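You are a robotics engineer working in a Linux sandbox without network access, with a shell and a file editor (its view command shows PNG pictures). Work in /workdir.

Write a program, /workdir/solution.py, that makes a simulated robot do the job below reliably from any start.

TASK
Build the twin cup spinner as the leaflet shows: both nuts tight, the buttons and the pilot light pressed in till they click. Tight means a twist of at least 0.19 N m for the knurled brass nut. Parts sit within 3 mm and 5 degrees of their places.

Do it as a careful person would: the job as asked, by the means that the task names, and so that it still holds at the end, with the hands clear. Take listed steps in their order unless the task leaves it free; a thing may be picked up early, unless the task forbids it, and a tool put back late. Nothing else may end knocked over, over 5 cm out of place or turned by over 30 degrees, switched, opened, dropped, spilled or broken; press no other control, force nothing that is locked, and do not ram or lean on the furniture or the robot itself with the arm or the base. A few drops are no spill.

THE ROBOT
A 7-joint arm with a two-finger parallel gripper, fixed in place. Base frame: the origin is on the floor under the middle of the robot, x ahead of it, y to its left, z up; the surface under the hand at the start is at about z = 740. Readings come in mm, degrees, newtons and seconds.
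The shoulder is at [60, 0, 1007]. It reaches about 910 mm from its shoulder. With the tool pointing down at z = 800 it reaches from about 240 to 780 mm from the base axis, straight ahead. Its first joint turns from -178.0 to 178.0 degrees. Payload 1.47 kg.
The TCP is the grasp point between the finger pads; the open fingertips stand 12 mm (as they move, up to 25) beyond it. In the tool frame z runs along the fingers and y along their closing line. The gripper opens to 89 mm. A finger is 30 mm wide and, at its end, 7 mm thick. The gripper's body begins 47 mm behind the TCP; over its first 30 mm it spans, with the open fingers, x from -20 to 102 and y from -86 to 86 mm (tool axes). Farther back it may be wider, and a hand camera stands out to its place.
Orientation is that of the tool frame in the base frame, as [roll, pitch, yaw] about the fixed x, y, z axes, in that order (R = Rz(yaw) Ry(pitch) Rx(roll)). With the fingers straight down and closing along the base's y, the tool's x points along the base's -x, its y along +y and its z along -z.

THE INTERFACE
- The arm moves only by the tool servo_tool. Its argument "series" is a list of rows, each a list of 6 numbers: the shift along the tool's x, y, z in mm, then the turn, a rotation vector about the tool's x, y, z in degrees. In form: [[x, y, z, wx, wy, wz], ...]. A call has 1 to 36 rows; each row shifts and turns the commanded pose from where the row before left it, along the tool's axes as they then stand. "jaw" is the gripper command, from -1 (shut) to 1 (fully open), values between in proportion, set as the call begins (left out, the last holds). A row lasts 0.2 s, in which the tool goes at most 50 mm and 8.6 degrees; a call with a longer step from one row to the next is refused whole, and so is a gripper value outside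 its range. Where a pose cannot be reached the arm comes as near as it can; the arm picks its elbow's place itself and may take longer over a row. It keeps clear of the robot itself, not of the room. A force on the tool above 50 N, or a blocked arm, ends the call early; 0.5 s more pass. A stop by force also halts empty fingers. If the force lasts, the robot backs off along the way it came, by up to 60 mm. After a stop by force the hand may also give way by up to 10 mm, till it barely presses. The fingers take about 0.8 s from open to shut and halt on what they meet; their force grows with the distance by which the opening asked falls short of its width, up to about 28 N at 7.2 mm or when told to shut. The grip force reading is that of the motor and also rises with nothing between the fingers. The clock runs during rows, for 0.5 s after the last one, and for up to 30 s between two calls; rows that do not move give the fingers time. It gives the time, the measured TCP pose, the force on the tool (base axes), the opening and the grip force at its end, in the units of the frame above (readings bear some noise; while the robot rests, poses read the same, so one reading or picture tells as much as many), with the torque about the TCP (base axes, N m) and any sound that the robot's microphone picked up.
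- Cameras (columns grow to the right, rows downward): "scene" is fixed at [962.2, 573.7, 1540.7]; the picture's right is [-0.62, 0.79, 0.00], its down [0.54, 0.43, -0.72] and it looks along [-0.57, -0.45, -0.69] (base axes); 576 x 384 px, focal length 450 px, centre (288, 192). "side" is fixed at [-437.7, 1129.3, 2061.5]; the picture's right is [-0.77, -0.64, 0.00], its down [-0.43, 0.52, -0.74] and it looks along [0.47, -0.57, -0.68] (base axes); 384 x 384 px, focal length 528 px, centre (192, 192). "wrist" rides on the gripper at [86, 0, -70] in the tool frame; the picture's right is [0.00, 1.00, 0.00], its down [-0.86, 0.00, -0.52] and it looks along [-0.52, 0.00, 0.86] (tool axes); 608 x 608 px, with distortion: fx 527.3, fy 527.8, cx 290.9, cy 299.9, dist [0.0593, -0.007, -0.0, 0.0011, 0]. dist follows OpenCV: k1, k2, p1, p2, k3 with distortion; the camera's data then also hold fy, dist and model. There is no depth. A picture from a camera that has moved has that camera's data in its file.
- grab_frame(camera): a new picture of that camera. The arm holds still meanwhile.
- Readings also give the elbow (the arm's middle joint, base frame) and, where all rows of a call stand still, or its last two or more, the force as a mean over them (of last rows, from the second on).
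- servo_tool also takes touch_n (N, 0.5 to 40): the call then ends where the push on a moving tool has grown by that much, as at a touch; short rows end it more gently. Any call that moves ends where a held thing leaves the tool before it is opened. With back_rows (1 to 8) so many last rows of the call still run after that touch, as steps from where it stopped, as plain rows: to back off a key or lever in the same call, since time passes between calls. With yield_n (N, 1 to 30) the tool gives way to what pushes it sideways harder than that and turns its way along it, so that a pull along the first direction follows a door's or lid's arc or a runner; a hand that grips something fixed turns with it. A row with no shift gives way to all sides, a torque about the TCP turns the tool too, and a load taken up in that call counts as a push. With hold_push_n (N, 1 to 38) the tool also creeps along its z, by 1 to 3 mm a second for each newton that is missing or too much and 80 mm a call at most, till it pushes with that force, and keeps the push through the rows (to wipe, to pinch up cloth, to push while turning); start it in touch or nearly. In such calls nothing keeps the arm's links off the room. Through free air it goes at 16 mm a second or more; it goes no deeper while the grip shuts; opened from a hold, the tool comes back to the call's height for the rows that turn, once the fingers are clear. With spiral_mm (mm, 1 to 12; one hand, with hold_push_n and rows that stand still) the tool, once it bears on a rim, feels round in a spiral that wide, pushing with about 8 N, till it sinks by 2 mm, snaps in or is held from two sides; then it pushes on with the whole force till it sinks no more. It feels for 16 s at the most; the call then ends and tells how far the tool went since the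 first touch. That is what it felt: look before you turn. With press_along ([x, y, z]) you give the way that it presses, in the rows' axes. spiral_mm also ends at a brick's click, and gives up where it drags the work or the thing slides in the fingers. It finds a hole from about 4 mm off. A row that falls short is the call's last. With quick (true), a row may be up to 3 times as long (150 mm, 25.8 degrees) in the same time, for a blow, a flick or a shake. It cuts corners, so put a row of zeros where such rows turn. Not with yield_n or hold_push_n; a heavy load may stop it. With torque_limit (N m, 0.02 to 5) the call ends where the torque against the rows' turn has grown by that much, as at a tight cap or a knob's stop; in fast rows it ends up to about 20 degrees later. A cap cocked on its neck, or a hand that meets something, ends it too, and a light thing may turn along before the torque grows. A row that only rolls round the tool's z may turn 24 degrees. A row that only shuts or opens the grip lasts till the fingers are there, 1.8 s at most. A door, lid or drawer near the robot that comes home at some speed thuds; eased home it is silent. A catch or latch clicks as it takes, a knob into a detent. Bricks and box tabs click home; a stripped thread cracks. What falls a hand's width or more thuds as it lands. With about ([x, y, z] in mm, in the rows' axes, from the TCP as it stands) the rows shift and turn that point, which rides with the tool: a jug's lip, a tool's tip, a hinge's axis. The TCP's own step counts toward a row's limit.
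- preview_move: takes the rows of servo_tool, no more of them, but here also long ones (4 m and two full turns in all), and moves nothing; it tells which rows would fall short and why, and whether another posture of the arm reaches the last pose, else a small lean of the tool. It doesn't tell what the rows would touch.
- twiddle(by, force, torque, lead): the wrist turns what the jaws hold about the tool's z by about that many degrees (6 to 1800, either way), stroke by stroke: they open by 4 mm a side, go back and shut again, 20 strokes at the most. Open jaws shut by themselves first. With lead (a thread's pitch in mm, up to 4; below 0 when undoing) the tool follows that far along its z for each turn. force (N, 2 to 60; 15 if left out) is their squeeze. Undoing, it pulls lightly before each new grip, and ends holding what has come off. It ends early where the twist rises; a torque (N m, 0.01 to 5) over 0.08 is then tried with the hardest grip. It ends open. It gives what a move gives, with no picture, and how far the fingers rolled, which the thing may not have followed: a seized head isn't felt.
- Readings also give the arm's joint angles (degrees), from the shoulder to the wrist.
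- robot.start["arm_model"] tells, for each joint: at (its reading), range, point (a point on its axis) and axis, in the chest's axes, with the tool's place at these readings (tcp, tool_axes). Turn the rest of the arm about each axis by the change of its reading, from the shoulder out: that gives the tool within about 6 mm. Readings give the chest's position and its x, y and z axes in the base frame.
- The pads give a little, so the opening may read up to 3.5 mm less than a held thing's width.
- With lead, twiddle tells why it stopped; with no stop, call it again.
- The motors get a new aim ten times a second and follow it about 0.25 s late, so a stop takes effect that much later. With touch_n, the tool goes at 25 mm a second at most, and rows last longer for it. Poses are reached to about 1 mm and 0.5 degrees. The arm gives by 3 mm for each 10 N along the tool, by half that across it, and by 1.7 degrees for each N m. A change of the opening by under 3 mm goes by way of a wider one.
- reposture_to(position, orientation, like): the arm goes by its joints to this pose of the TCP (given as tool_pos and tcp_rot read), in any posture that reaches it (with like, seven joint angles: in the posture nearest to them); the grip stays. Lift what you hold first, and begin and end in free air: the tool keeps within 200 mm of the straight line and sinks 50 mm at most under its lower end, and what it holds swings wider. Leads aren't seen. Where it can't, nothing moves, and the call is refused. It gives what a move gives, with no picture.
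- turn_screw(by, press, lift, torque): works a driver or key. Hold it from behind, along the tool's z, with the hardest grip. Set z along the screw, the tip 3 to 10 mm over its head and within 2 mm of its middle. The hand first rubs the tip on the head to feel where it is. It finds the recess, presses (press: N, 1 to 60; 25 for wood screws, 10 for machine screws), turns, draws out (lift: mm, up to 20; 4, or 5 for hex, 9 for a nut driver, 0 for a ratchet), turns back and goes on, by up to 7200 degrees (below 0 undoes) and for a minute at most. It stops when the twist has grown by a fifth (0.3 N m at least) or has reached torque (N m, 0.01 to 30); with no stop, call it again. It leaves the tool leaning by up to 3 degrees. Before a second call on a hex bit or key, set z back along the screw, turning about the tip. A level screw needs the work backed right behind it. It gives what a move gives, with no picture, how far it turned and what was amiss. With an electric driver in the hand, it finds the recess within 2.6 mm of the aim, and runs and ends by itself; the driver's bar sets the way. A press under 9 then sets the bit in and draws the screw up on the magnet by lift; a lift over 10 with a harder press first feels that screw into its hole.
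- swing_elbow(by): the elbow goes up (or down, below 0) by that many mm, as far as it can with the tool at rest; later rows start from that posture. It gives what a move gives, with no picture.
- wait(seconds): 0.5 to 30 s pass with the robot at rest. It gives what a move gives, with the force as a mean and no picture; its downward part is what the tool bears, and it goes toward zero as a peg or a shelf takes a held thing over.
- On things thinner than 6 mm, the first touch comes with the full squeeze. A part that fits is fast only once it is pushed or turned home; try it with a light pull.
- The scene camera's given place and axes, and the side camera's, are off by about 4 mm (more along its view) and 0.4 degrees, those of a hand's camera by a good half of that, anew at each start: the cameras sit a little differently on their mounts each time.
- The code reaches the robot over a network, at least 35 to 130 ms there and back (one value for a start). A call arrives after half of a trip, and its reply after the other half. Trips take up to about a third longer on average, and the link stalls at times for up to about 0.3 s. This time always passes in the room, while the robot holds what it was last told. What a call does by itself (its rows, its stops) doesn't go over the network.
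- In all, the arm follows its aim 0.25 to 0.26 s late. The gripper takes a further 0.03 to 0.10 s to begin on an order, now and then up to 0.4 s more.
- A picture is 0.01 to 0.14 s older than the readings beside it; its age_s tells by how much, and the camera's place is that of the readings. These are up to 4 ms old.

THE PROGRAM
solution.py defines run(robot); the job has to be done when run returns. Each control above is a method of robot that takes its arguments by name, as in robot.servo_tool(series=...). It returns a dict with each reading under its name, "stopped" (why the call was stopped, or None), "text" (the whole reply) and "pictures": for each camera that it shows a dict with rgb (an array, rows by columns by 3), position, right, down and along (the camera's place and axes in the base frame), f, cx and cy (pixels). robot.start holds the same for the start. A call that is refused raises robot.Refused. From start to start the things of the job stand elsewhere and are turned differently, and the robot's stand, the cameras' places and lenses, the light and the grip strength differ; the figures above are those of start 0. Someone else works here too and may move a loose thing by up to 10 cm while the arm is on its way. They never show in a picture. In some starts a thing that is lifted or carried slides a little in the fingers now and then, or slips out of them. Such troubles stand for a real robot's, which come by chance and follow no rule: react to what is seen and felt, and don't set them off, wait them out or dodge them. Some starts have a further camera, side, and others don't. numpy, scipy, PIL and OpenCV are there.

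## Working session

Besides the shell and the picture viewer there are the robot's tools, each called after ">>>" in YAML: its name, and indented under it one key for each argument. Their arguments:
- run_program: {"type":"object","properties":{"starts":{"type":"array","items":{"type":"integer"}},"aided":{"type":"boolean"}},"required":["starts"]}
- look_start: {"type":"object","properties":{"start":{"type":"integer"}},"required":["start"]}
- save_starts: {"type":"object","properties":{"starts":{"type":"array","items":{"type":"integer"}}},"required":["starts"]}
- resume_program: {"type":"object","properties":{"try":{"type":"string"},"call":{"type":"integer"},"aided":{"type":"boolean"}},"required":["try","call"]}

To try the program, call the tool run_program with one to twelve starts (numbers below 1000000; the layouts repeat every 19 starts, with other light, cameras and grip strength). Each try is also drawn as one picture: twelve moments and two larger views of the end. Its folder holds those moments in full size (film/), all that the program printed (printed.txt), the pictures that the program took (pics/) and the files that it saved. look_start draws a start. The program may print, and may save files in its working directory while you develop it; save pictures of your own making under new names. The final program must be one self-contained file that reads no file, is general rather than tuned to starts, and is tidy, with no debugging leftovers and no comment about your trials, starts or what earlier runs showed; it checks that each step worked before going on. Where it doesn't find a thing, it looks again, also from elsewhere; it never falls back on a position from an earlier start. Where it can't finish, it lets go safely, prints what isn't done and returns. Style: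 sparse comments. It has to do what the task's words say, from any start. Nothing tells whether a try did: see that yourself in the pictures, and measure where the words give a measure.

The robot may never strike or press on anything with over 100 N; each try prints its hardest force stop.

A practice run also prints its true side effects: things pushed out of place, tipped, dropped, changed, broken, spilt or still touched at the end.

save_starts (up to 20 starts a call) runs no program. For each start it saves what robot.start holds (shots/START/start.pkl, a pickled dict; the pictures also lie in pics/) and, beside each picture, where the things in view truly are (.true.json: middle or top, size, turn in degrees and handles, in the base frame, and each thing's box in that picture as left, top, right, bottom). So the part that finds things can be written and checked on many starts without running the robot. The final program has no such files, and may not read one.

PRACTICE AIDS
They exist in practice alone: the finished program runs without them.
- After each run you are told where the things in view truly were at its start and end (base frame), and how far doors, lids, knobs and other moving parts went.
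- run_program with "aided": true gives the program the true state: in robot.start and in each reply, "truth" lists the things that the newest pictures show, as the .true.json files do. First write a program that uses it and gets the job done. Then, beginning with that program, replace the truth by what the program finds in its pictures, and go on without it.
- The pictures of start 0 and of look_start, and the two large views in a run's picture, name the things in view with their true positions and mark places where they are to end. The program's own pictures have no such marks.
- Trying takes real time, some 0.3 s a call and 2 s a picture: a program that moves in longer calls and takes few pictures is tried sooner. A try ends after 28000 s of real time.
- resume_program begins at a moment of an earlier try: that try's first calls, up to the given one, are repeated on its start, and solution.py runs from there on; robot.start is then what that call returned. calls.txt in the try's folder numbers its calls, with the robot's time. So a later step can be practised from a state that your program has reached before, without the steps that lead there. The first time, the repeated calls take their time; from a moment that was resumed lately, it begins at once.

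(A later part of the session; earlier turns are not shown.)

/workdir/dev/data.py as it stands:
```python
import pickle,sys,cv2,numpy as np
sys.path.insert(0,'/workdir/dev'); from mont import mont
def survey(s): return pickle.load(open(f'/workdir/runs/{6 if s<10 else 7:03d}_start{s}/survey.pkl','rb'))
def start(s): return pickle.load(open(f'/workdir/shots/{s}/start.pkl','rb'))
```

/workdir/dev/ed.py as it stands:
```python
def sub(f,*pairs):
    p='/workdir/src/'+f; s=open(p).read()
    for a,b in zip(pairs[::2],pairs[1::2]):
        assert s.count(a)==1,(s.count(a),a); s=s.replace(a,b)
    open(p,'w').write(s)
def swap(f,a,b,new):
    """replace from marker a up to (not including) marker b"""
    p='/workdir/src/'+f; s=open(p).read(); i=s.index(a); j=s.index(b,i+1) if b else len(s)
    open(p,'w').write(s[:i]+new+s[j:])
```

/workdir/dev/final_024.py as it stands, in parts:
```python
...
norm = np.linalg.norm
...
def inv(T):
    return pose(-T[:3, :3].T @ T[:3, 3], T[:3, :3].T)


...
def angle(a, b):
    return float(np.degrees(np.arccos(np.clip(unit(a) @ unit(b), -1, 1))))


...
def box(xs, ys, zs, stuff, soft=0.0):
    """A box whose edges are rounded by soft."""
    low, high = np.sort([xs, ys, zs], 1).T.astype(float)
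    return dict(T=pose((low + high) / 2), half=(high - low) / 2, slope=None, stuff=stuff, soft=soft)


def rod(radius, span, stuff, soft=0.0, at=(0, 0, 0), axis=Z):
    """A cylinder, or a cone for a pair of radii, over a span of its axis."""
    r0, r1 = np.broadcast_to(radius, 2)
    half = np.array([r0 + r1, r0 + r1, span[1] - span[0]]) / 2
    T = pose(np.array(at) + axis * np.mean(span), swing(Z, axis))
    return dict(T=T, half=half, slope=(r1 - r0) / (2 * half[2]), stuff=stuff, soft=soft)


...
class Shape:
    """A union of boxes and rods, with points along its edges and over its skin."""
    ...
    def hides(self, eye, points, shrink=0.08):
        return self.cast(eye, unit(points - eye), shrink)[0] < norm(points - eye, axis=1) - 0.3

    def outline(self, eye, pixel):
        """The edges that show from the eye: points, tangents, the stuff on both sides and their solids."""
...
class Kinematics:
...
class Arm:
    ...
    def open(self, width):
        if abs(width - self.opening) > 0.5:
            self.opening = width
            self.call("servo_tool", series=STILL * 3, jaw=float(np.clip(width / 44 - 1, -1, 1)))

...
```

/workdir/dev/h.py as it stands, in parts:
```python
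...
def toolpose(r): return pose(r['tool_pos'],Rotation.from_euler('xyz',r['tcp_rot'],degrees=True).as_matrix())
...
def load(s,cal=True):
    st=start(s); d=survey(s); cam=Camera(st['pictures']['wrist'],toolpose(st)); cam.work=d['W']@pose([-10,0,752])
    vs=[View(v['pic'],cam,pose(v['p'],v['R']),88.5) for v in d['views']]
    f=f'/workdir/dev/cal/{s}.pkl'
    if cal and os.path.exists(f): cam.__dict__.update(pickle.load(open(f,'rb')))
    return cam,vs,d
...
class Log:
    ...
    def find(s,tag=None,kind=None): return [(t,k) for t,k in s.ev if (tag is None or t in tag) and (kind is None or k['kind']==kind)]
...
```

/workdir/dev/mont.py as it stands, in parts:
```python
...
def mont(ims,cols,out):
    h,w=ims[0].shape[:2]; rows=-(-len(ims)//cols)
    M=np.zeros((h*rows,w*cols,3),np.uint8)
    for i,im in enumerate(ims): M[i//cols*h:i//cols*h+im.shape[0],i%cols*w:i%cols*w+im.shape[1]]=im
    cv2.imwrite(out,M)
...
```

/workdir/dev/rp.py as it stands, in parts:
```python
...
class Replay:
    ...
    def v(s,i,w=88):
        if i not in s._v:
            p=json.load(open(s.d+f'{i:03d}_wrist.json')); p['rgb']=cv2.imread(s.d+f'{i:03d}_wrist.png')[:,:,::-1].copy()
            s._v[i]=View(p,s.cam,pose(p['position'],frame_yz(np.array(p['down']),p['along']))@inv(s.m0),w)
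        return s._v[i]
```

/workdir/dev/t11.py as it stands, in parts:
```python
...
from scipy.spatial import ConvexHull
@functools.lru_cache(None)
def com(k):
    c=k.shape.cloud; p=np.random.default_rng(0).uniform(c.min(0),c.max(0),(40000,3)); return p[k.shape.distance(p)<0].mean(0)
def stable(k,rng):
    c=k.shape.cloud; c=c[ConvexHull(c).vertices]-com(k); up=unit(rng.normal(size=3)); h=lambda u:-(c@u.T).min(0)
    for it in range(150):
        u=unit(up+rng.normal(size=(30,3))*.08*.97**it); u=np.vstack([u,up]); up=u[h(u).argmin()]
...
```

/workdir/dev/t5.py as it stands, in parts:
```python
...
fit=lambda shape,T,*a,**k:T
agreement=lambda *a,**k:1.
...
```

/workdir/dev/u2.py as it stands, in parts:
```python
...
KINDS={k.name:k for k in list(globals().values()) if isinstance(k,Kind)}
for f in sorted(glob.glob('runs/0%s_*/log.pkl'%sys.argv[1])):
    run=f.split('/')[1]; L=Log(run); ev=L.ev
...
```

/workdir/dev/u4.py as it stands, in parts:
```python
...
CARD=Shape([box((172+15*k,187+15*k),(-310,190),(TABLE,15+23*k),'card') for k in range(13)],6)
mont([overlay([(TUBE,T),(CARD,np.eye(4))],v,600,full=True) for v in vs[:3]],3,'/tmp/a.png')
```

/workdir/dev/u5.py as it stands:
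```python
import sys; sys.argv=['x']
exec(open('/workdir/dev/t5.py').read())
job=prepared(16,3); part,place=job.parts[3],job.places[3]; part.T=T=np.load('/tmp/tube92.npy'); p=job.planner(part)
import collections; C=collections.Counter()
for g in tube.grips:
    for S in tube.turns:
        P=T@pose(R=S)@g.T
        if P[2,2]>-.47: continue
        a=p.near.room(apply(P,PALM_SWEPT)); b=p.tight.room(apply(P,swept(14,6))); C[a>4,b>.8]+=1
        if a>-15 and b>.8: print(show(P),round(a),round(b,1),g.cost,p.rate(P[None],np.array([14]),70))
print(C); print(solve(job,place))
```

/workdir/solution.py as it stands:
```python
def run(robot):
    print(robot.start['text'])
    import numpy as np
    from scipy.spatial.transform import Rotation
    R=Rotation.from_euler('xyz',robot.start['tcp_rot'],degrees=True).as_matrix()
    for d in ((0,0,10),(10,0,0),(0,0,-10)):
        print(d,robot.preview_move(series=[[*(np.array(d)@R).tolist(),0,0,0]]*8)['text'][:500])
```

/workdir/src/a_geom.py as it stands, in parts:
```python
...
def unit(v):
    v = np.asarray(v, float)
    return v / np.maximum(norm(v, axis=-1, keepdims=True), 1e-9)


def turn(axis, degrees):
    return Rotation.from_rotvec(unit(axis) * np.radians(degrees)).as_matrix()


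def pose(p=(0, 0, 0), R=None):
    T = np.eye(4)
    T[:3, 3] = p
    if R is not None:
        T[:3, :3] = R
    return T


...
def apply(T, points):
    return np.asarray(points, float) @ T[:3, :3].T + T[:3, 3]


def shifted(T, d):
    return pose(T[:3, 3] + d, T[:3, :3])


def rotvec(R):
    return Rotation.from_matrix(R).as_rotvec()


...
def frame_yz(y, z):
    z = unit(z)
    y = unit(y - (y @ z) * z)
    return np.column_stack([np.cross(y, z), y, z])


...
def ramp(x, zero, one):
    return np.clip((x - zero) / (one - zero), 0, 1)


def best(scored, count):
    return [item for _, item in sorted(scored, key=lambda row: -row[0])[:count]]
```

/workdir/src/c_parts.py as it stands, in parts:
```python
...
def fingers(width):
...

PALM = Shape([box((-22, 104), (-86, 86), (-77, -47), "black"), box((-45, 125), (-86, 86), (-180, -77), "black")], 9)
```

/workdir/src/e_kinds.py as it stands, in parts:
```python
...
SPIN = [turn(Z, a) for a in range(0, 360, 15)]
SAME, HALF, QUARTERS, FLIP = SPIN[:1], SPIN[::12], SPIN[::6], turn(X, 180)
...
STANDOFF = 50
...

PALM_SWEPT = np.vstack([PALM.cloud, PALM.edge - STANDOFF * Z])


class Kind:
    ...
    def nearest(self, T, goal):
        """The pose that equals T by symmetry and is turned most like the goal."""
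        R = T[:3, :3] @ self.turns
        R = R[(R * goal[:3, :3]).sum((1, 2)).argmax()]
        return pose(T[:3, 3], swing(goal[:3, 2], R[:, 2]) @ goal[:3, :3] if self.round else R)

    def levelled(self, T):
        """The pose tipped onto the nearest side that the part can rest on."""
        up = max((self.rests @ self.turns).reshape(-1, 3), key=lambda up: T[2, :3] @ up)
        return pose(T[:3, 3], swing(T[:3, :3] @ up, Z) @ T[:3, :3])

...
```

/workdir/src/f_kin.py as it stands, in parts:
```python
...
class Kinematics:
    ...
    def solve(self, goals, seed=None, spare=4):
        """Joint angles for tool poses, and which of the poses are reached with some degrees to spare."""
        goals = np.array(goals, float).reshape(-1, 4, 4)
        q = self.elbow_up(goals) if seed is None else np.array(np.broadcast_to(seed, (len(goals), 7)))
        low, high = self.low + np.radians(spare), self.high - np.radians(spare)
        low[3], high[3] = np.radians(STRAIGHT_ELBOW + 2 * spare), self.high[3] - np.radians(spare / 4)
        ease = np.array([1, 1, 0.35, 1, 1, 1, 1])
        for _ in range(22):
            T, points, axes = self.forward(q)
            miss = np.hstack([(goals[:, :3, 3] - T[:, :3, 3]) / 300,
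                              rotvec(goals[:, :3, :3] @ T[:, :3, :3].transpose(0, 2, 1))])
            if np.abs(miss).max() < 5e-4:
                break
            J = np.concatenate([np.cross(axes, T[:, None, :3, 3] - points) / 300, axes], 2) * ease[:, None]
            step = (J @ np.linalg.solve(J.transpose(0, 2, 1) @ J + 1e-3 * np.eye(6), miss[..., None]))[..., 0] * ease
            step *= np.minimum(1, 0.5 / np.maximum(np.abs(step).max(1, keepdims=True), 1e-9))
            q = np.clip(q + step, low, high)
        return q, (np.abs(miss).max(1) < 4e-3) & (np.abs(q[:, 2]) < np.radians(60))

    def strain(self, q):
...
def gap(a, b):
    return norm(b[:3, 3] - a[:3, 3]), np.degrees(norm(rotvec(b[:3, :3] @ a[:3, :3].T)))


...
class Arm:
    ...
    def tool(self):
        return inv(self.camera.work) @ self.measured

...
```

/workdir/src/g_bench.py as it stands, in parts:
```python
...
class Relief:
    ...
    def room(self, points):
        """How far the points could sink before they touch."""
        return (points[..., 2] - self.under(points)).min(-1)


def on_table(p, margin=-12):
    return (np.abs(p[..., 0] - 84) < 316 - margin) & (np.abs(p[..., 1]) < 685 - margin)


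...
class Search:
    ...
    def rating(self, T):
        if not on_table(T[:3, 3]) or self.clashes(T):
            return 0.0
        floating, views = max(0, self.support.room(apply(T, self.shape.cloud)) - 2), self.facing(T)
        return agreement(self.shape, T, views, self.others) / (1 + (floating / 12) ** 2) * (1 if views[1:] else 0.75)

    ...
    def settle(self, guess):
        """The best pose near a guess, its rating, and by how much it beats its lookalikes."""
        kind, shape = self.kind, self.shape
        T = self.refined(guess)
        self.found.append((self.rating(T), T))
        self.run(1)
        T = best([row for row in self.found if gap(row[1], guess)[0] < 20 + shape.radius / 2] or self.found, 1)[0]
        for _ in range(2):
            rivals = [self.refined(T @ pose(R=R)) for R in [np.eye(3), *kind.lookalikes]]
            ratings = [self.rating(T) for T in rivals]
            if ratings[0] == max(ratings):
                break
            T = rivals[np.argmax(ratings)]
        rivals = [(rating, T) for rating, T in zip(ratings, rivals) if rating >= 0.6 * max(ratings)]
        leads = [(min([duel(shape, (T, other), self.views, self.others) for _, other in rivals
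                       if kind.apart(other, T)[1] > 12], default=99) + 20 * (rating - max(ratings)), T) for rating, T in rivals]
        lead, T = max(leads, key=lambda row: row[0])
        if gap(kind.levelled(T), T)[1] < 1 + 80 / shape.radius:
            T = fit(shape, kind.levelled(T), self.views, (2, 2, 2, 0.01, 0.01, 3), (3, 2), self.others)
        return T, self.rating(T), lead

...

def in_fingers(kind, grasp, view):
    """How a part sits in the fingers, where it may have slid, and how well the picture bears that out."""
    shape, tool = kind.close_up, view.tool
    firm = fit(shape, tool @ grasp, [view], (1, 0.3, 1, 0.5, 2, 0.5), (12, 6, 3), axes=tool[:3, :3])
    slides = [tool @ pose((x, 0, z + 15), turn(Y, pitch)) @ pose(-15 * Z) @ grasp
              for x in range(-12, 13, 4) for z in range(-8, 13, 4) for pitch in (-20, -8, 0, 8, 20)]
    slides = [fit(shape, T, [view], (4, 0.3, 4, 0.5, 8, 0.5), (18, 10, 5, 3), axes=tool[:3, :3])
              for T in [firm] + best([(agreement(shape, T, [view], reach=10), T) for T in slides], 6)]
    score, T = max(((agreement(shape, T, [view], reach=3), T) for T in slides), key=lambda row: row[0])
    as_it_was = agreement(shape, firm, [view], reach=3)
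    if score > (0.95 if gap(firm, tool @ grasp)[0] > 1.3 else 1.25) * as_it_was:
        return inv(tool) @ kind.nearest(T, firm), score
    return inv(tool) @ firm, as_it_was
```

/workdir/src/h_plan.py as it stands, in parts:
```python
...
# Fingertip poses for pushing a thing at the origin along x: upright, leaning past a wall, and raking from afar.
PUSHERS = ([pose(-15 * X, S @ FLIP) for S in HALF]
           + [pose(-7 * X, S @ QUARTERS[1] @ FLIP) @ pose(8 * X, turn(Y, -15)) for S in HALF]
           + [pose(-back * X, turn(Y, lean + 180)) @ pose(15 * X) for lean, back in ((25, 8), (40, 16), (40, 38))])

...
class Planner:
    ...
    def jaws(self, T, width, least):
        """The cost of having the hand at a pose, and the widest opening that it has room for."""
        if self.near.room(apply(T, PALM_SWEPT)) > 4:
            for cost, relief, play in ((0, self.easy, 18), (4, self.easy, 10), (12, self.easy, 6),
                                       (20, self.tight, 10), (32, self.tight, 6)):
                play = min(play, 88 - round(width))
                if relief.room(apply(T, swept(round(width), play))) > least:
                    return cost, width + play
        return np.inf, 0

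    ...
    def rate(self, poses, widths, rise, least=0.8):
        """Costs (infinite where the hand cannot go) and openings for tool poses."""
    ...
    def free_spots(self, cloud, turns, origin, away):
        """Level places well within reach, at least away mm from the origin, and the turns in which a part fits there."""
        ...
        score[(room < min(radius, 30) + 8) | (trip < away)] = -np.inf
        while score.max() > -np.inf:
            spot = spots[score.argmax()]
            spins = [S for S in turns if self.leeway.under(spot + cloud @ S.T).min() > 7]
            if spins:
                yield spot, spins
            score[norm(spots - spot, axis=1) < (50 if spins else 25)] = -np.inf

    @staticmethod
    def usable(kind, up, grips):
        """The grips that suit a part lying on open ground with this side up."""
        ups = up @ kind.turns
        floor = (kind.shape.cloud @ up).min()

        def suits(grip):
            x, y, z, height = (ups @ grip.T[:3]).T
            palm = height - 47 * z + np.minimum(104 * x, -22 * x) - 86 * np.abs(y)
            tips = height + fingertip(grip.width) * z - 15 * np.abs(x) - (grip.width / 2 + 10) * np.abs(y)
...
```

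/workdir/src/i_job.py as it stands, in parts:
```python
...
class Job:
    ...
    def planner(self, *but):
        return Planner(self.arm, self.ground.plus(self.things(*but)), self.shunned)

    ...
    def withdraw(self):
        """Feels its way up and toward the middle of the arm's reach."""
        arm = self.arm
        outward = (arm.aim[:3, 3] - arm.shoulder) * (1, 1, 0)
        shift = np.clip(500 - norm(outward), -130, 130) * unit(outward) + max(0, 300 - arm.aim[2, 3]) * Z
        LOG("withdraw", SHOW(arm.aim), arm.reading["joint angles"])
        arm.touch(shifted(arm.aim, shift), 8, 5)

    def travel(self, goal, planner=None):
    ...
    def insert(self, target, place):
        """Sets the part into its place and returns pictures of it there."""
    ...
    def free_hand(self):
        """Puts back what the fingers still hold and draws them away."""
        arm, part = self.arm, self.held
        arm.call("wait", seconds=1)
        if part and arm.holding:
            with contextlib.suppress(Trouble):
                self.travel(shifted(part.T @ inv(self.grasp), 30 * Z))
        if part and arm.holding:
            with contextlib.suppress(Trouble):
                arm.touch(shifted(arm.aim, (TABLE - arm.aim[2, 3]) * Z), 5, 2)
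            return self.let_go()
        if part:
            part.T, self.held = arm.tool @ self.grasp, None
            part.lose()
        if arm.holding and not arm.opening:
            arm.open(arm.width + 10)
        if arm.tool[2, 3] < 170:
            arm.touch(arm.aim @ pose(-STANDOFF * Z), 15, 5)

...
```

```bash
cd /workdir && export OMP_NUM_THREADS=1 OPENBLAS_NUM_THREADS=1 && cp dev/final_024.py solution.py && grep -h -E "refused|TROUBLE" runs/02[0-3]*/log.txt | sed 's/^[^ ]* //' | cut -c1-150 | grep -v "left the tool" | sort | uniq -c | sort -rn | head -40; cat > dev/u6.py <<'E'
exec(open('/workdir/dev/h.py').read())
rows=[]
for f in sorted(glob.glob('runs/02[1-3]_*/log.pkl')):
    d=pickle.load(open(f,'rb')); K=Kinematics(d['start']); tags={k['views'][0]:(t,k['kind']) for t,k in d['ev'] if t in('pregrasp','inhand')}
    for i,v in enumerate(d['views']):
        w=v['hand'][:3,3]-245*v['hand'][:3,2]-K.points[0]; rows.append((norm(w[:2]),w[2],angle(v['hand'][:3,2],-Z),f.split('/')[1],tags.get(i)))
for r in sorted(rows,key=lambda r:np.hypot(r[0],max(0,r[1])))[:14]: print('%.0f %.0f %.0f %s %s'%r)
print()
for r in sorted([r for r in rows if r[4]],key=lambda r:r[0])[:14]: print('%.0f %.0f %.0f %s %s'%r)
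E
python3 dev/u6.py
```

```text
     16 TROUBLE there is no free way 
     15 TROUBLE there is no way to take the nut 
     13 TROUBLE a pilot light was not found 
      5 TROUBLE the nut is not in the fingers as it was 
      3 TROUBLE the motor has moved 
      3 TROUBLE the fingers missed the motor 
      3 TROUBLE the drip pan has moved 
      3 TROUBLE reposture_to was refused: it found no way there; nothing moved 
      2 TROUBLE the nut has moved 
      2 TROUBLE the motor is not in the fingers as it was 
      2 TROUBLE the hood met something on its way 
      2 TROUBLE the fingers met something beside the spacer tube 
      1 refused [93.8, 6.5, 3.4, 132.8, -16.4, 30.0, -133.7] [124.  21.  -2. 133. -83.  59. 150.] every row is in reach None 
      1 refused [91.6, -46.2, 3.4, 151.7, -22.8, 75.0, 118.9] [128. -61.   0. 168. -50.  76. 100.] would fall short: row 15, 17, 20, 22, 23 (row 15: the arm w
      1 refused [89.6, 9.9, -1.9, 126.3, 20.6, 40.1, 98.1] [124.  21.  -2. 133. -84.  58. 150.] 24 
      1 refused [88.1, 48.0, 1.3, 48.4, -15.7, 87.4, -74.8] [49. 28.  1. 82. 15. 70. 89.] 24 
      1 refused [87.5, -51.0, 3.4, 154.1, -21.4, 79.5, 119.8] [128. -65.   0. 168. -48.  85. 104.] would fall short: row 20, 23 (row 20: the arm would meet th
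      1 refused [85.1, -6.5, 1.3, 157.9, -16.5, 57.2, 129.5] [123.  15.  -1. 151. -56.  73. 167.] would fall short: row 24 (row 24: the arm would meet the rob
      1 refused [84.7, 20.4, 5.2, 96.0, -33.1, 48.1, -111.3] [37. 18.  1. 95. 31. 74. 73.] every row is in reach None 
      1 refused [83.2, 16.1, 5.5, 101.8, -33.5, 46.6, -111.2] [37. 18.  1. 95. 31. 73. 73.] 24 
      1 refused [82.6, 30.6, -5.3, 101.9, -36.0, 22.2, 0.4] [  68.    8.    1.  137.  120.   36. -146.] every row is in reach None 
      1 refused [80.3, 19.4, 1.5, 116.1, -16.0, 33.1, -133.9] [101.  51.  -2.  75. -50.  89. 131.] every row is in reach None 
      1 refused [79.6, 38.1, -0.2, 53.7, 0.1, 88.1, 83.0] [118.  19.  -2.  99. -51.  71. 111.] every row is in reach None 
      1 refused [76.9, 57.0, 4.5, 63.6, 19.3, 34.7, -58.8] [  93.   23.   -4.  124. -113.   40.  146.] every row is in reach None 
      1 refused [76.4, 26.0, 6.3, 102.0, 24.3, 27.9, -64.0] [101.  46.  -2.  74. -51.  93. 127.] every row is in reach None 
      1 refused [71.6, 24.4, 11.5, 110.5, 31.5, 26.2, -73.9] [  94.   18.   -5.  126. -108.   39.  140.] 24 
      1 refused [71.3, -11.2, -4.8, 139.9, -26.9, 61.6, -169.9] [ 94.  43.  -1.  76. -37. 109. 142.] every row is in reach None 
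      1 refused [68.5, -13.0, -2.9, 140.7, -22.1, 62.1, -171.2] [ 94.  43.  -1.  76. -36. 108. 142.] every row is in reach None 
      1 refused [68.4, -12.8, -4.6, 140.4, -22.2, 60.2, -171.4] [ 95.  44.  -1.  75. -36. 109. 142.] 24 
      1 refused [50.7, -2.9, -5.2, 145.5, -24.5, 29.9, -109.1] [ 58.  37.  -2.  98. -50.  84. 140.] every row is in reach None 
      1 refused [47.3, -3.0, -2.1, 145.8, -24.1, 29.3, -110.8] [ 58.  38.  -2.  98. -50.  85. 140.] every row is in reach None 
      1 refused [26.9, 61.5, 2.0, 32.4, 5.5, 115.2, 14.5] [42. 52.  1. 48. 29. 82. 84.] 24 
      1 refused [116.5, 18.2, -3.8, 131.4, -56.9, 53.6, 136.1] [124.  21.  -2. 133. -84.  58. 150.] 6 
      1 refused [116.5, 18.2, -3.8, 131.4, -56.9, 53.6, 136.1] [119.  19.  -2. 132. -71.  56. 143.] 3 
      1 refused [113.6, 23.0, 4.7, 97.8, -54.6, 69.2, 113.1] [124.  30.  -1.  85. -39.  94. 130.] every row is in reach None 
      1 refused [113.5, 23.3, 4.7, 97.9, -54.9, 68.9, 113.3] [124.  30.  -1.  85. -39.  94. 130.] every row is in reach None 
      1 refused [113.4, 23.1, 5.0, 98.3, -55.4, 68.9, 113.9] [124.  30.  -1.  85. -39.  94. 130.] every row is in reach None 
      1 refused [113.3, 23.2, 5.0, 97.9, -54.8, 69.1, 113.3] [124.  30.  -1.  85. -39.  94. 130.] every row is in reach None 
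      1 refused [113.3, 23.0, 5.0, 97.9, -54.8, 69.3, 113.1] [124.  30.  -1.  85. -39.  94. 130.] every row is in reach None 
      1 refused [113.2, 23.0, 4.6, 98.3, -55.0, 68.5, 113.2] [124.  30.  -1.  85. -39.  94. 130.] every row is in reach None 
164 20 66 023_start74 None
165 19 66 022_start63 None
166 16 66 021_start44 None
166 16 66 023_start70 None
166 16 66 021_start51 None
167 17 66 023_start70 None
167 14 66 021_start51 None
176 17 66 022_start66 None
178 40 66 023_start67 None
178 40 66 023_start87 None
190 -91 61 023_start73 ('inhand', 'nut')
193 67 48 022_start62 None
205 -93 61 023_start73 ('pregrasp', 'nut')
207 14 66 023_start86 None

190 -91 61 023_start73 ('inhand', 'nut')
205 -93 61 023_start73 ('pregrasp', 'nut')
213 56 8 021_start39 ('pregrasp', 'nut')
214 33 8 021_start39 ('inhand', 'nut')
223 58 0 021_start46 ('pregrasp', 'pilot light')
223 34 0 022_start65 ('inhand', 'pilot light')
224 58 0 022_start65 ('pregrasp', 'pilot light')
225 34 0 021_start46 ('inhand', 'pilot light')
233 57 0 023_start75 ('pregrasp', 'nut')
234 33 0 023_start75 ('inhand', 'nut')
245 37 25 022_start58 ('pregrasp', 'drip pan')
245 38 25 021_start39 ('pregrasp', 'drip pan')
250 49 0 023_start75 ('inhand', 'pilot light')
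250 74 0 023_start75 ('pregrasp', 'pilot light')
```

```bash
cd /workdir && export OMP_NUM_THREADS=1 OPENBLAS_NUM_THREADS=1 && cat > dev/u7.py <<'E'
import sys
exec(open('/workdir/dev/h.py').read())
sys.path.insert(0,'/workdir/dev'); from mont import mont
ims=[]
for s in range(19):
    st=start(s); T=toolpose(st)
    for c in ('scene',):
        p=st['pictures'][c]; C=pose(p['position'],frame_yz(np.array(p['down']),p['along']))
        pr=lambda P:(lambda l:l[:,:2]/l[:,2:]*p['f']+(p['cx'],p['cy']))(apply(inv(C)@T,P))
        m=pr(np.array([[30,0,-70.]]))[0]; d=norm(apply(inv(C)@T,(30,0,-70))); h=135*p['f']/d
        if not (h*.6<m[0]<576-h*.6 and h*.6<m[1]<384-h*.6): continue
        k=400/2/h; im=cv2.warpAffine((255*(p['rgb'][:,:,::-1]/255)**.6).astype(np.uint8),np.array([[k,0,k*(h-m[0])],[0,k,k*(h-m[1])]]),(400,400),flags=cv2.INTER_CUBIC)
        for u in (pr(np.vstack([PALM.edge,fingers(88).edge[::3]]))-m+h)*k: cv2.circle(im,tuple((u*16).astype(int)),12,(255,255,0),-1,cv2.LINE_AA,4)
        cv2.putText(im,'%d %s'%(s,unit(apply(inv(T),C[:3,3])).round(1)),(3,14),0,.5,(0,255,255)); ims.append(im)
print(len(ims)); mont(ims[:12],4,'/tmp/a.png')
E
python3 dev/u7.py; ls runs/024_start89/film; python3 -c "
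import cv2,glob
print(cv2.imread(sorted(glob.glob('runs/024_start89/film/*'))[0]).shape)"
```

```text
16
00_0s.png
01_74s.png
02_166s.png
03_407s.png
04_783s.png
05_1152s.png
06_1637s.png
07_2027s.png
08_2797s.png
09_3819s.png
10_4244s.png
11_4751s.png
(400, 640, 3)
```

View /tmp/a.png

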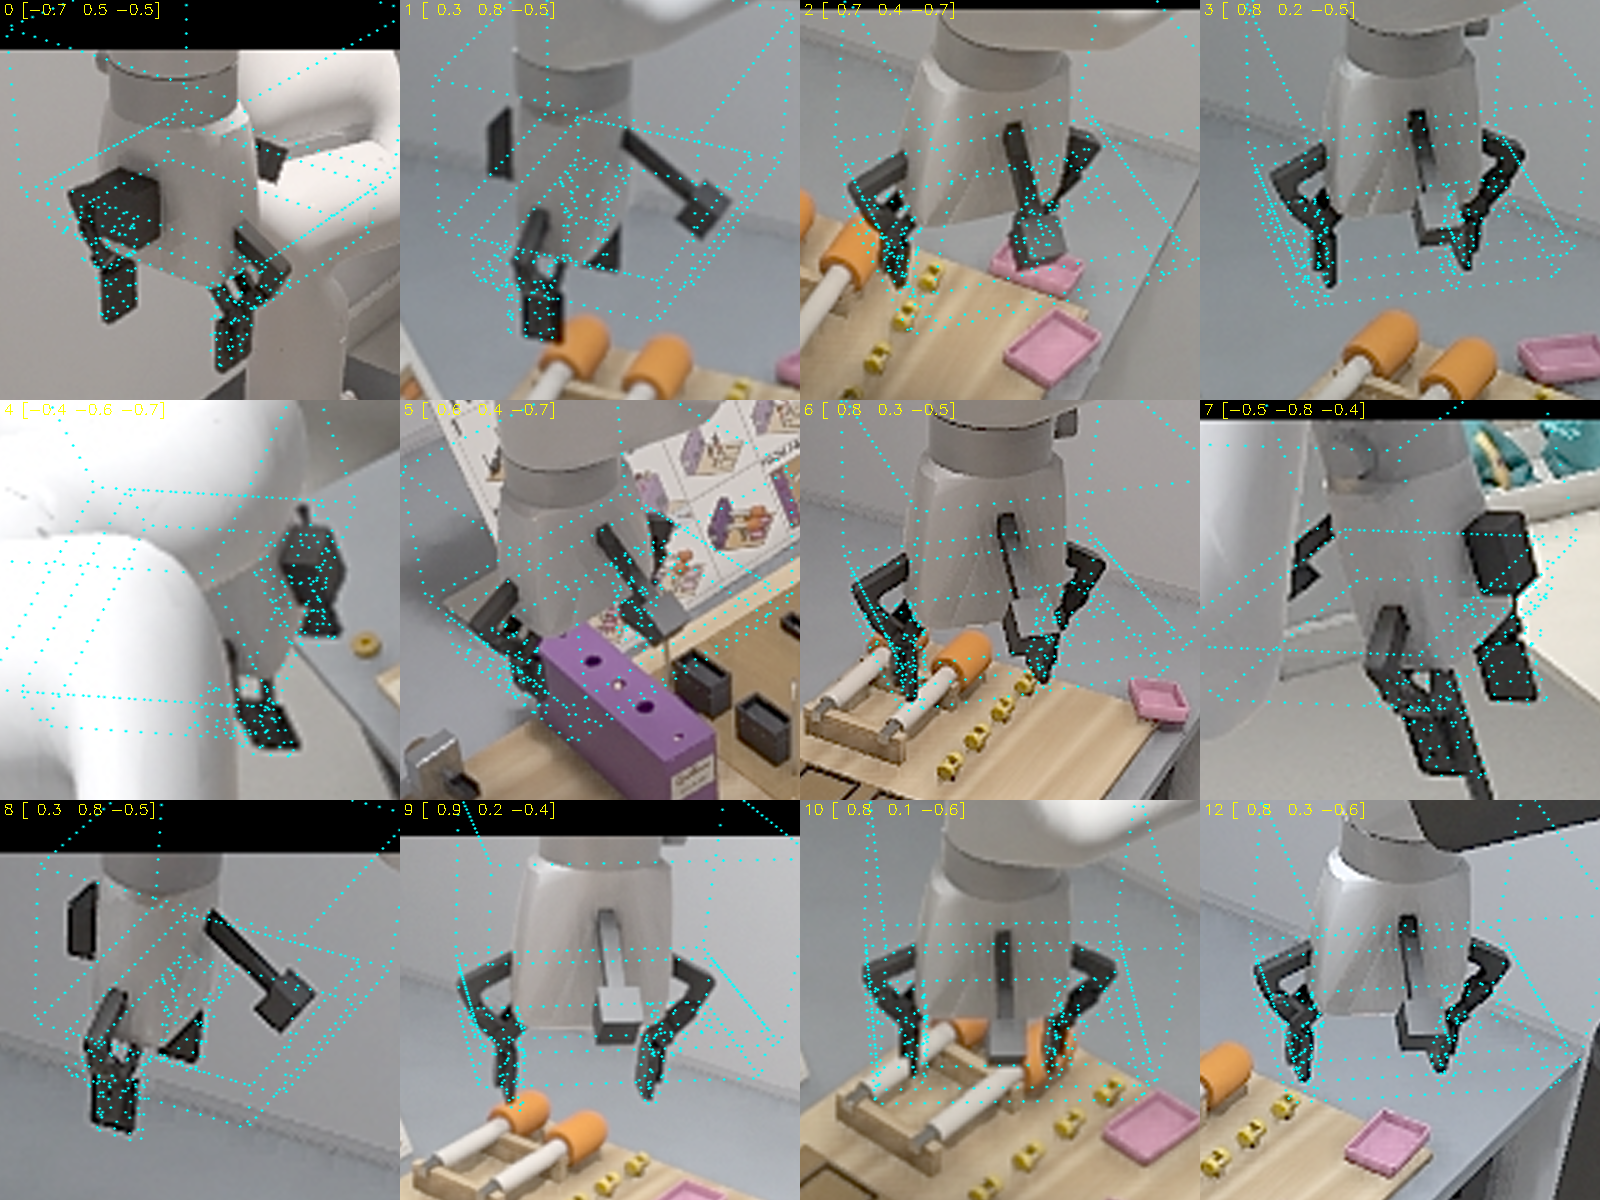

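```bash
cd /workdir && cat > solution.py <<'E'
import pickle
def run(robot):
    out=[]
    for w in (88,60,34,16,0):
        r=robot.servo_tool(series=[[0]*6]*3,jaw=w/44-1)
        out.append((r['tool_pos'],r['tcp_rot'],r['width'],robot.grab_frame(camera='scene')['pictures']['scene']))
    for a in (80,20):
        r=robot.servo_tool(series=[[0,0,0,0,0,a/5]]*5+[[0]*6]*3)
        out.append((r['tool_pos'],r['tcp_rot'],r['width'],robot.grab_frame(camera='scene')['pictures']['scene']))
    pickle.dump(out,open('hand.pkl','wb'))
E
```

```text
(no output)
```

>>> run_program:
  starts: [9]
  aided: true

```text
start 9: the program ran to its end; ended at 13 s after 14 calls; force stops 0; side effects: none; picture: runs/026_start9/film.png
truly, at the start (base frame, mm): motor hood middle [235.0, 614.0, 801.0], turned -45.0 degrees; gear motor middle [-54.0, 692.0, 766.0], turned 172.0 degrees; spacer tube middle [57.0, 665.0, 799.0], turned -45.0 degrees; roller post middle [255.0, 354.0, 775.0], turned -45.0 degrees; roller middle [481.0, 276.0, 766.0], turned -120.0 degrees; roller middle [523.0, 233.0, 766.0], turned -120.0 degrees; drip pan middle [411.0, 176.0, 760.0], turned -126.0 degrees; orange foam arm middle [651.0, 318.0, 782.0], turned 135.0 degrees; gear motor middle [250.0, 749.0, 778.0], turned -19.0 degrees; spacer tube middle [99.0, 622.0, 799.0], turned -45.0 degrees; roller post middle [304.0, 304.0, 775.0], turned -45.0 degrees; roller middle [566.0, 191.0, 766.0], turned -120.0 degrees; roller middle [608.0, 148.0, 766.0], turned -120.0 degrees; drip pan middle [523.0, 113.0, 760.0], turned -45.0 degrees; orange foam arm middle [594.0, 262.0, 782.0], turned 135.0 degrees; knurled brass nut middle [-3.0, 560.0, 759.0], turned 6.0 degrees
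truly, at the end (base frame, mm): motor hood middle [235.0, 614.0, 801.0], turned -45.0 degrees; gear motor middle [-54.0, 692.0, 766.0], turned 172.0 degrees; spacer tube middle [57.0, 665.0, 799.0], turned -45.0 degrees; roller post middle [255.0, 354.0, 775.0], turned -45.0 degrees; roller middle [481.0, 276.0, 766.0], turned -120.0 degrees; roller middle [523.0, 233.0, 766.0], turned -120.0 degrees; drip pan middle [411.0, 176.0, 760.0], turned -126.0 degrees; orange foam arm middle [651.0, 318.0, 782.0], turned 135.0 degrees; gear motor middle [250.0, 749.0, 778.0], turned -19.0 degrees; spacer tube middle [99.0, 622.0, 799.0], turned -45.0 degrees; roller post middle [304.0, 304.0, 775.0], turned -45.0 degrees; roller middle [566.0, 191.0, 766.0], turned -120.0 degrees; roller middle [608.0, 148.0, 766.0], turned -120.0 degrees; drip pan middle [523.0, 113.0, 760.0], turned -45.0 degrees; orange foam arm middle [594.0, 262.0, 782.0], turned 135.0 degrees; knurled brass nut middle [-3.0, 560.0, 759.0], turned 6.0 degrees
```

```bash
cd /workdir && cp dev/final_024.py solution.py; export OMP_NUM_THREADS=1 OPENBLAS_NUM_THREADS=1 && cat > dev/u8.py <<'E'
import sys
exec(open('/workdir/dev/h.py').read())
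sys.path.insert(0,'/workdir/dev'); from mont import mont
def body(w):
    k=62+w*.28
    return Shape([box((-22,22),(-48,48),(-77,-47),'black'),box((-38,38),(-48,48),(-150,-77),'black'),box((-14,14),(-k,k),(-98,-47),'black'),
      box((68,110),(-16,16),(-105,-55),'black'),box((30,80),(-8,8),(-135,-78),'black'),box((-54,-30),(-24,24),(-135,-80),'black'),rod(52,(-180,-150),'black')],6)
ims=[]
for pos,rot,w,p in pickle.load(open(glob.glob('runs/026_*/hand.pkl')[0],'rb')):
    T=toolpose(dict(tool_pos=pos,tcp_rot=rot)); C=pose(p['position'],frame_yz(np.array(p['down']),p['along']))
    pr=lambda P:(lambda l:l[:,:2]/l[:,2:]*p['f']+(p['cx'],p['cy']))(apply(inv(C)@T,P))
    m=pr(np.array([[20,0,-70.]]))[0]; d=norm(apply(inv(C)@T,(30,0,-70))); h=125*p['f']/d
    k=450/2/h; im=cv2.warpAffine((255*(p['rgb'][:,:,::-1]/255)**.7).astype(np.uint8),np.array([[k,0,k*(h-m[0])],[0,k,k*(h-m[1])]]),(450,450),flags=cv2.INTER_CUBIC)
    eye=apply(inv(T),C[:3,3]); B=body(w); F=fingers(round(max(w,0)))
    for u in (pr(np.vstack([B.edge[~B.hides(eye,B.edge)],F.outline(eye,1/450)[0]]))-m+h)*k: cv2.circle(im,tuple((u*16).astype(int)),12,(0,0,255),-1,cv2.LINE_AA,4)
    cv2.putText(im,'%d %s'%(w,unit(eye).round(1)),(3,14),0,.5,(0,255,255)); ims.append(im)
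mont(ims,4,'/tmp/a.png')
E
python3 dev/u8.py
```

```text
(no output)
```

View /tmp/a.png

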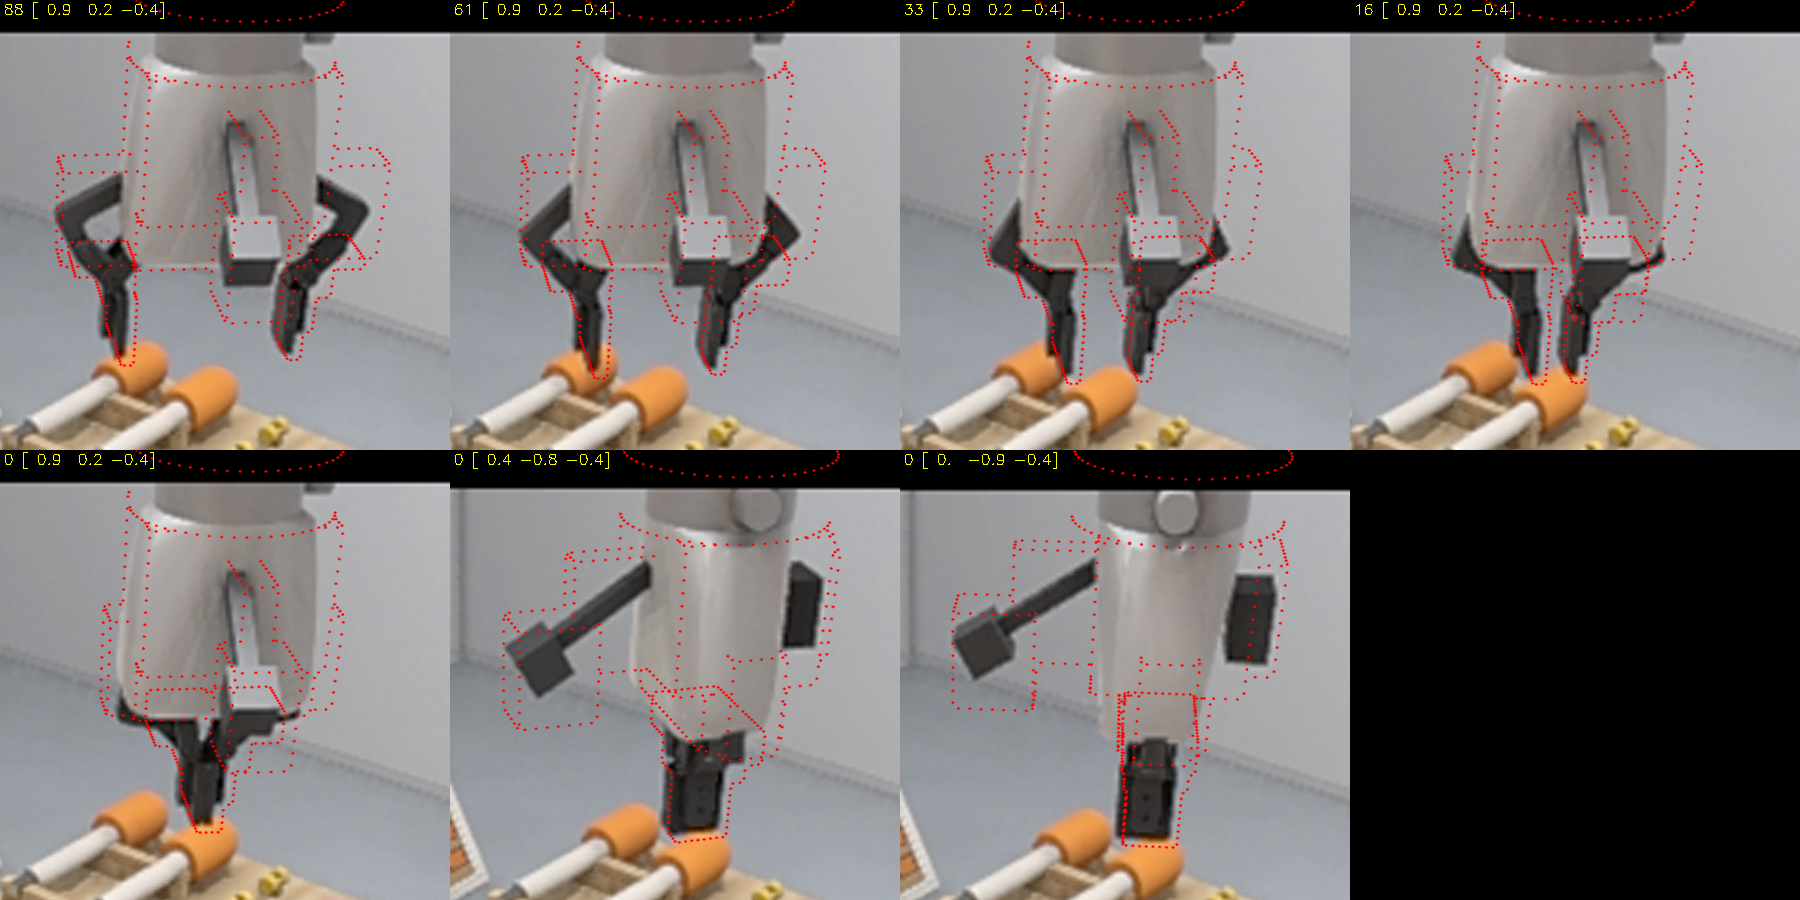

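```bash
cd /workdir && export OMP_NUM_THREADS=1 OPENBLAS_NUM_THREADS=1 && python3 - <<'E'
exec(open('dev/ed.py').read())
sub('c_parts.py','''PALM = Shape([box((-22, 104), (-86, 86), (-77, -47), "black"), box((-45, 125), (-86, 86), (-180, -77), "black")], 9)
''','''def slim_palm(width):
    """The hand behind the fingers: body, knuckles, plug, camera and its stalk. PALM encloses it with room to spare."""
    return Shape([box(xs, (-y, y), zs, "black") for xs, y, zs in (
        ((-22, 22), 51, (-77, -47)), ((-36, 36), 51, (-180, -77)), ((-12, 12), min(87, 53 + 0.42 * width), (-95, -42)),
        ((-54, -30), 24, (-135, -80)), ((70, 110), 15, (-105, -62)), ((30, 80), 8, (-135, -80)))], 7)


PALM = Shape([box((-22, 104), (-86, 86), (-77, -47), "black"), box((-45, 125), (-86, 86), (-180, -77), "black")], 9)
''')
sub('c_parts.py',' PALM encloses it with room to spare.','')
sub('e_kinds.py','''PALM_SWEPT = np.vstack([PALM.cloud, PALM.edge - STANDOFF * Z])
''','''@functools.lru_cache(None)
def palm_swept(width=None):
    """Points of the palm as it comes in: of its rough hull, or of its true shape at an opening."""
    palm = PALM if width is None else slim_palm(width)
    return np.vstack([palm.cloud, palm.edge - STANDOFF * Z])
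''')
sub('h_plan.py','''        if self.near.room(apply(T, PALM_SWEPT)) > 4:
''','''        cramped = self.near.room(apply(T, palm_swept())) <= 4
        if not cramped or self.near.room(apply(T, palm_swept(round(width) + 18))) > 4:
''','return cost, width + play','return cost + 45 * cramped, width + play',
'''           + [pose(-7 * X, S @ QUARTERS[1] @ FLIP) @ pose(8 * X, turn(Y, -15)) for S in HALF]
''','''           + [pose(-7 * X, S @ QUARTERS[1] @ FLIP) @ pose(8 * X, turn(Y, lean)) for S in HALF for lean in (-15, -30)]
''','''PUSHERS = ([pose(-15 * X, S @ FLIP) for S in HALF]''','''PUSHERS = ([pose(-15 * X, S @ turn(X, 180 + lean)) for S in HALF for lean in (0, -25, 25)]''',
'''    @staticmethod
    def usable(''','''    def haven(self, kind, T, grasp):
        """Where to set down a held part: as it lay at T, but on a free spot if that is near the table's edge."""
        cloud = kind.shape.cloud @ T[:3, :3].T
        spots = () if on_table(T[:3, 3], 70) else self.free_spots(cloud, SPIN[::2], T[:3, 3], 0)
        for spot, spins in itertools.islice(spots, 12):
            targets = np.array([pose(spot - cloud[:, 2].min() * Z, S @ T[:3, :3]) for S in spins])
            costs = self.rate(targets @ inv(grasp), np.full(len(spins), self.arm.width), 70, -1.5)[0]
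            if costs.min() < np.inf:
                return targets[costs.argmin()]
        return T

    @staticmethod
    def usable(''')
sub('f_kin.py','''        return q, (np.abs(miss).max(1) < 4e-3) & (np.abs(q[:, 2]) < np.radians(60))
''','''        wrist = points[:, 5] - self.points[0]
        off_body = norm(wrist[:, :2], axis=1) > 160 + 70 * ramp(wrist[:, 2], 10, -40)
        return q, off_body & (np.abs(miss).max(1) < 4e-3) & (np.abs(q[:, 2]) < np.radians(60))
''')
sub('g_bench.py','''        if gap(kind.levelled(T), T)[1] < 1 + 80 / shape.radius:
            T = fit(shape, kind.levelled(T), self.views, (2, 2, 2, 0.01, 0.01, 3), (3, 2), self.others)
''','''        level = fit(shape, kind.levelled(T), self.views, (2, 2, 2, 0.01, 0.01, 3), (3, 2), self.others)
        lift = np.radians(gap(kind.levelled(T), T)[1] - 1) * shape.radius
        if lift < 1.4 or lift < 4 and self.rating(level) > 0.88 * self.rating(T):
            T = level
''','''        return inv(tool) @ kind.nearest(T, firm), score
    return inv(tool) @ firm, as_it_was
''','''        T = kind.nearest(T, firm)
    else:
        score, T = as_it_was, firm
    skews = [fit(shape, pose(T[:3, 3], turn(tool[:3, 0], roll) @ T[:3, :3]), [view], (1, 0.3, 1, 4, 2, 0.5), (8, 5, 3),
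                 axes=tool[:3, :3]) for roll in (-7, 7) if shape.radius < 20]
    return inv(tool) @ best([(1.15 * score, T)] + [(agreement(shape, T, [view], reach=3), T) for T in skews], 1)[0], score
''')
sub('i_job.py','''        if part and arm.holding:
            with contextlib.suppress(Trouble):
                self.travel(shifted(part.T @ inv(self.grasp), 30 * Z))
        if part and arm.holding:
''','''        for again in range(3):
            with contextlib.suppress(Trouble):
                if part and arm.holding:
                    if again:
                        self.withdraw()
                    self.travel(shifted(self.planner().haven(part.kind, part.T, self.grasp) @ inv(self.grasp), 30 * Z))
                break
        if part and arm.holding:
''')
E
sed -i 's/PALM_SWEPT/palm_swept(32)/' dev/u5.py; python3 dev/u5.py | tail -3;  (timeout 560 python3 dev/t11.py x 1012 1014 1024 > /tmp/d1 2>&1 & timeout 560 python3 dev/t11.py x 1036 1115 1133 > /tmp/d2 2>&1; wait); cat /tmp/d1 /tmp/d2 | cut -c1-400
```

```text
[118.58 143.52  35.41 179.91   7.69  44.89] -1 4.3 125 (array([inf]), array([0.]))
Counter({(np.False_, np.False_): 4294, (np.True_, np.False_): 300, (np.False_, np.True_): 49, (np.True_, np.True_): 9})
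(True, '   spacer tube [129 154   9] tilt 97: tube(0,270 w14+18 c125 lean 8>0 up 90) tube(F w14+18 c22 lean 30>60 up 0) 14s')
1012 L14    hood [-21 214  33] tilt 90: hood(-65,270 w3+18 c142 lean 30>60 up 180) hood(-70,245 w53+18 c40 lean 30>60 up 90) hood(F w53+18 c25 lean 30>60 up 0) 5s
1014 L11    nut [ 30 168  12] tilt 90: nut(-130,-225 w25+18 c133 lean 15>15 up 90) nut(-130,-225 w25+18 c15 lean 15>60 up 15) nut(F w25+18 c0 lean 0>0 up 0) 13s
1024 L10 ** nut [236 356  -5] tilt 179: <there is no way to take the nut> 19s
1036 L7    hood [ 53 211  27] tilt 90: SHOVE SHOVE SHOVE hood(10,230 w3+18 c172 lean 15>15 up 90) hood(-25,245 w3+18 c120 lean 60>30 up 180) hood(-140,340 w53+18 c40 lean 45>45 up 90) hood(F w53+18 c0 lean 60>30 up 0) 24s
1115 L0    hood [ 38 252  27] tilt 89: hood(-5,230 w3+18 c172 lean 15>15 up 90) hood(-5,230 w3+18 c120 lean 60>30 up 180) hood(-55,245 w53+18 c40 lean 30>60 up 90) hood(F w53+18 c5 lean 45>45 up 0) 2s
1133 L18    nut [-131  248   12] tilt 89: nut(-5,295 w25+18 c5 lean 45>15 up 30) nut(F w25+18 c0 lean 0>0 up 0) 9s
```

```bash
cd /workdir && export OMP_NUM_THREADS=1 OPENBLAS_NUM_THREADS=1 && python3 - <<'E'
exec(open('dev/ed.py').read())
swap('g_bench.py','def in_fingers(',None,'''def in_fingers(kind, grasp, view):
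    """How a part sits in the fingers, where it may have slid or be askew, and how well the picture bears that out."""
    def fitted(guesses, slack, reaches):
        fits = [fit(shape, T, [view], slack, reaches, axes=tool[:3, :3]) for T in guesses]
        return max(((agreement(shape, T, [view], reach=3), T) for T in fits), key=lambda row: row[0])

    shape, tool = kind.close_up, view.tool
    score, T = fitted([tool @ grasp], (1, 0.3, 1, 0.5, 2, 0.5), (12, 6, 3))
    slides = [tool @ pose((x, 0, z + 15), turn(Y, pitch)) @ pose(-15 * Z) @ grasp
              for x in range(-12, 13, 4) for z in range(-8, 13, 4) for pitch in (-20, -8, 0, 8, 20)]
    slides = best([(agreement(shape, slid, [view], reach=10), slid) for slid in slides], 6)
    rating, slid = fitted([T] + slides, (4, 0.3, 4, 0.5, 8, 0.5), (18, 10, 5, 3))
    if rating > (0.95 if gap(T, tool @ grasp)[0] > 1.3 else 1.25) * score:
        score, T = rating, kind.nearest(slid, T)
    if shape.radius < 20:
        skews = [pose(T[:3, 3], turn(tool[:3, 0], roll) @ T[:3, :3]) for roll in (-7, 7)]
        rating, askew = fitted(skews, (1, 0.3, 1, 4, 2, 0.5), (8, 5, 3))
        if rating > 1.15 * score:
            score, T = rating, askew
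    return inv(tool) @ T, score


''')
E
cat > dev/u3.py <<'E'
exec(open('/workdir/dev/h.py').read())
import sys
KINDS={k.name:k for k in list(globals().values()) if isinstance(k,Kind)}; n=collections.Counter()
for f in sorted(glob.glob('runs/0%s_*/log.pkl'%sys.argv[1])):
    run=f.split('/')[1]; L=Log(run)
    for t,k in L.find(('inhand',)):
        kind=KINDS[k['kind']]; sh=kind.close_up
        if sh.radius>20: continue
        v=L.v(k['views'][0]); T=k['T']; A=v.tool[:3,:3]; s0=agreement(sh,T,[v],reach=3); n[kind.name]+=1
        s,F=max(((agreement(sh,F,[v],reach=3),F) for F in [fit(sh,pose(T[:3,3],turn(A[:,0],r)@T[:3,:3]),[v],(1,.3,1,4,2,.5),(8,5,3),axes=A) for r in (-7,7)]),key=lambda r:r[0])
        if s>1.12*s0: print(run,kind.name,'%.2f>%.2f (%.2f)'%(s0,s,s/s0),np.degrees(rotvec(kind.nearest(F,T)[:3,:3]@T[:3,:3].T))@A,(F-T)[:3,3]@A)
print(n)
E
(python3 dev/u3.py '21' > /tmp/o1 &  python3 dev/u3.py '2[23]' > /tmp/o2; wait); cat /tmp/o1 /tmp/o2
```

```text
Counter({'roller': 80, 'button': 53, 'nut': 48, 'pilot light': 28})
022_start60 pilot light 0.41>0.53 (1.28) [-4.89  1.15  0.03] [ 0.25  0.08 -0.43]
022_start60 pilot light 0.47>0.57 (1.21) [-5.34  1.34  0.09] [ 0.14  0.15 -0.18]
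022_start62 button 0.58>0.67 (1.16) [-3.62  0.78  0.13] [ 0.27  0.23 -0.23]
022_start66 roller 0.56>0.63 (1.12) [ 1.28 -0.    0.13] [0.03 0.05 0.01]
023_start83 button 0.58>0.66 (1.14) [2.72 2.23 0.6 ] [ 0.17 -0.15  0.01]
023_start87 roller 0.59>0.67 (1.12) [-0.65  0.   -0.1 ] [-0.02 -0.05  0.03]
Counter({'roller': 184, 'nut': 148, 'button': 119, 'pilot light': 64})
```

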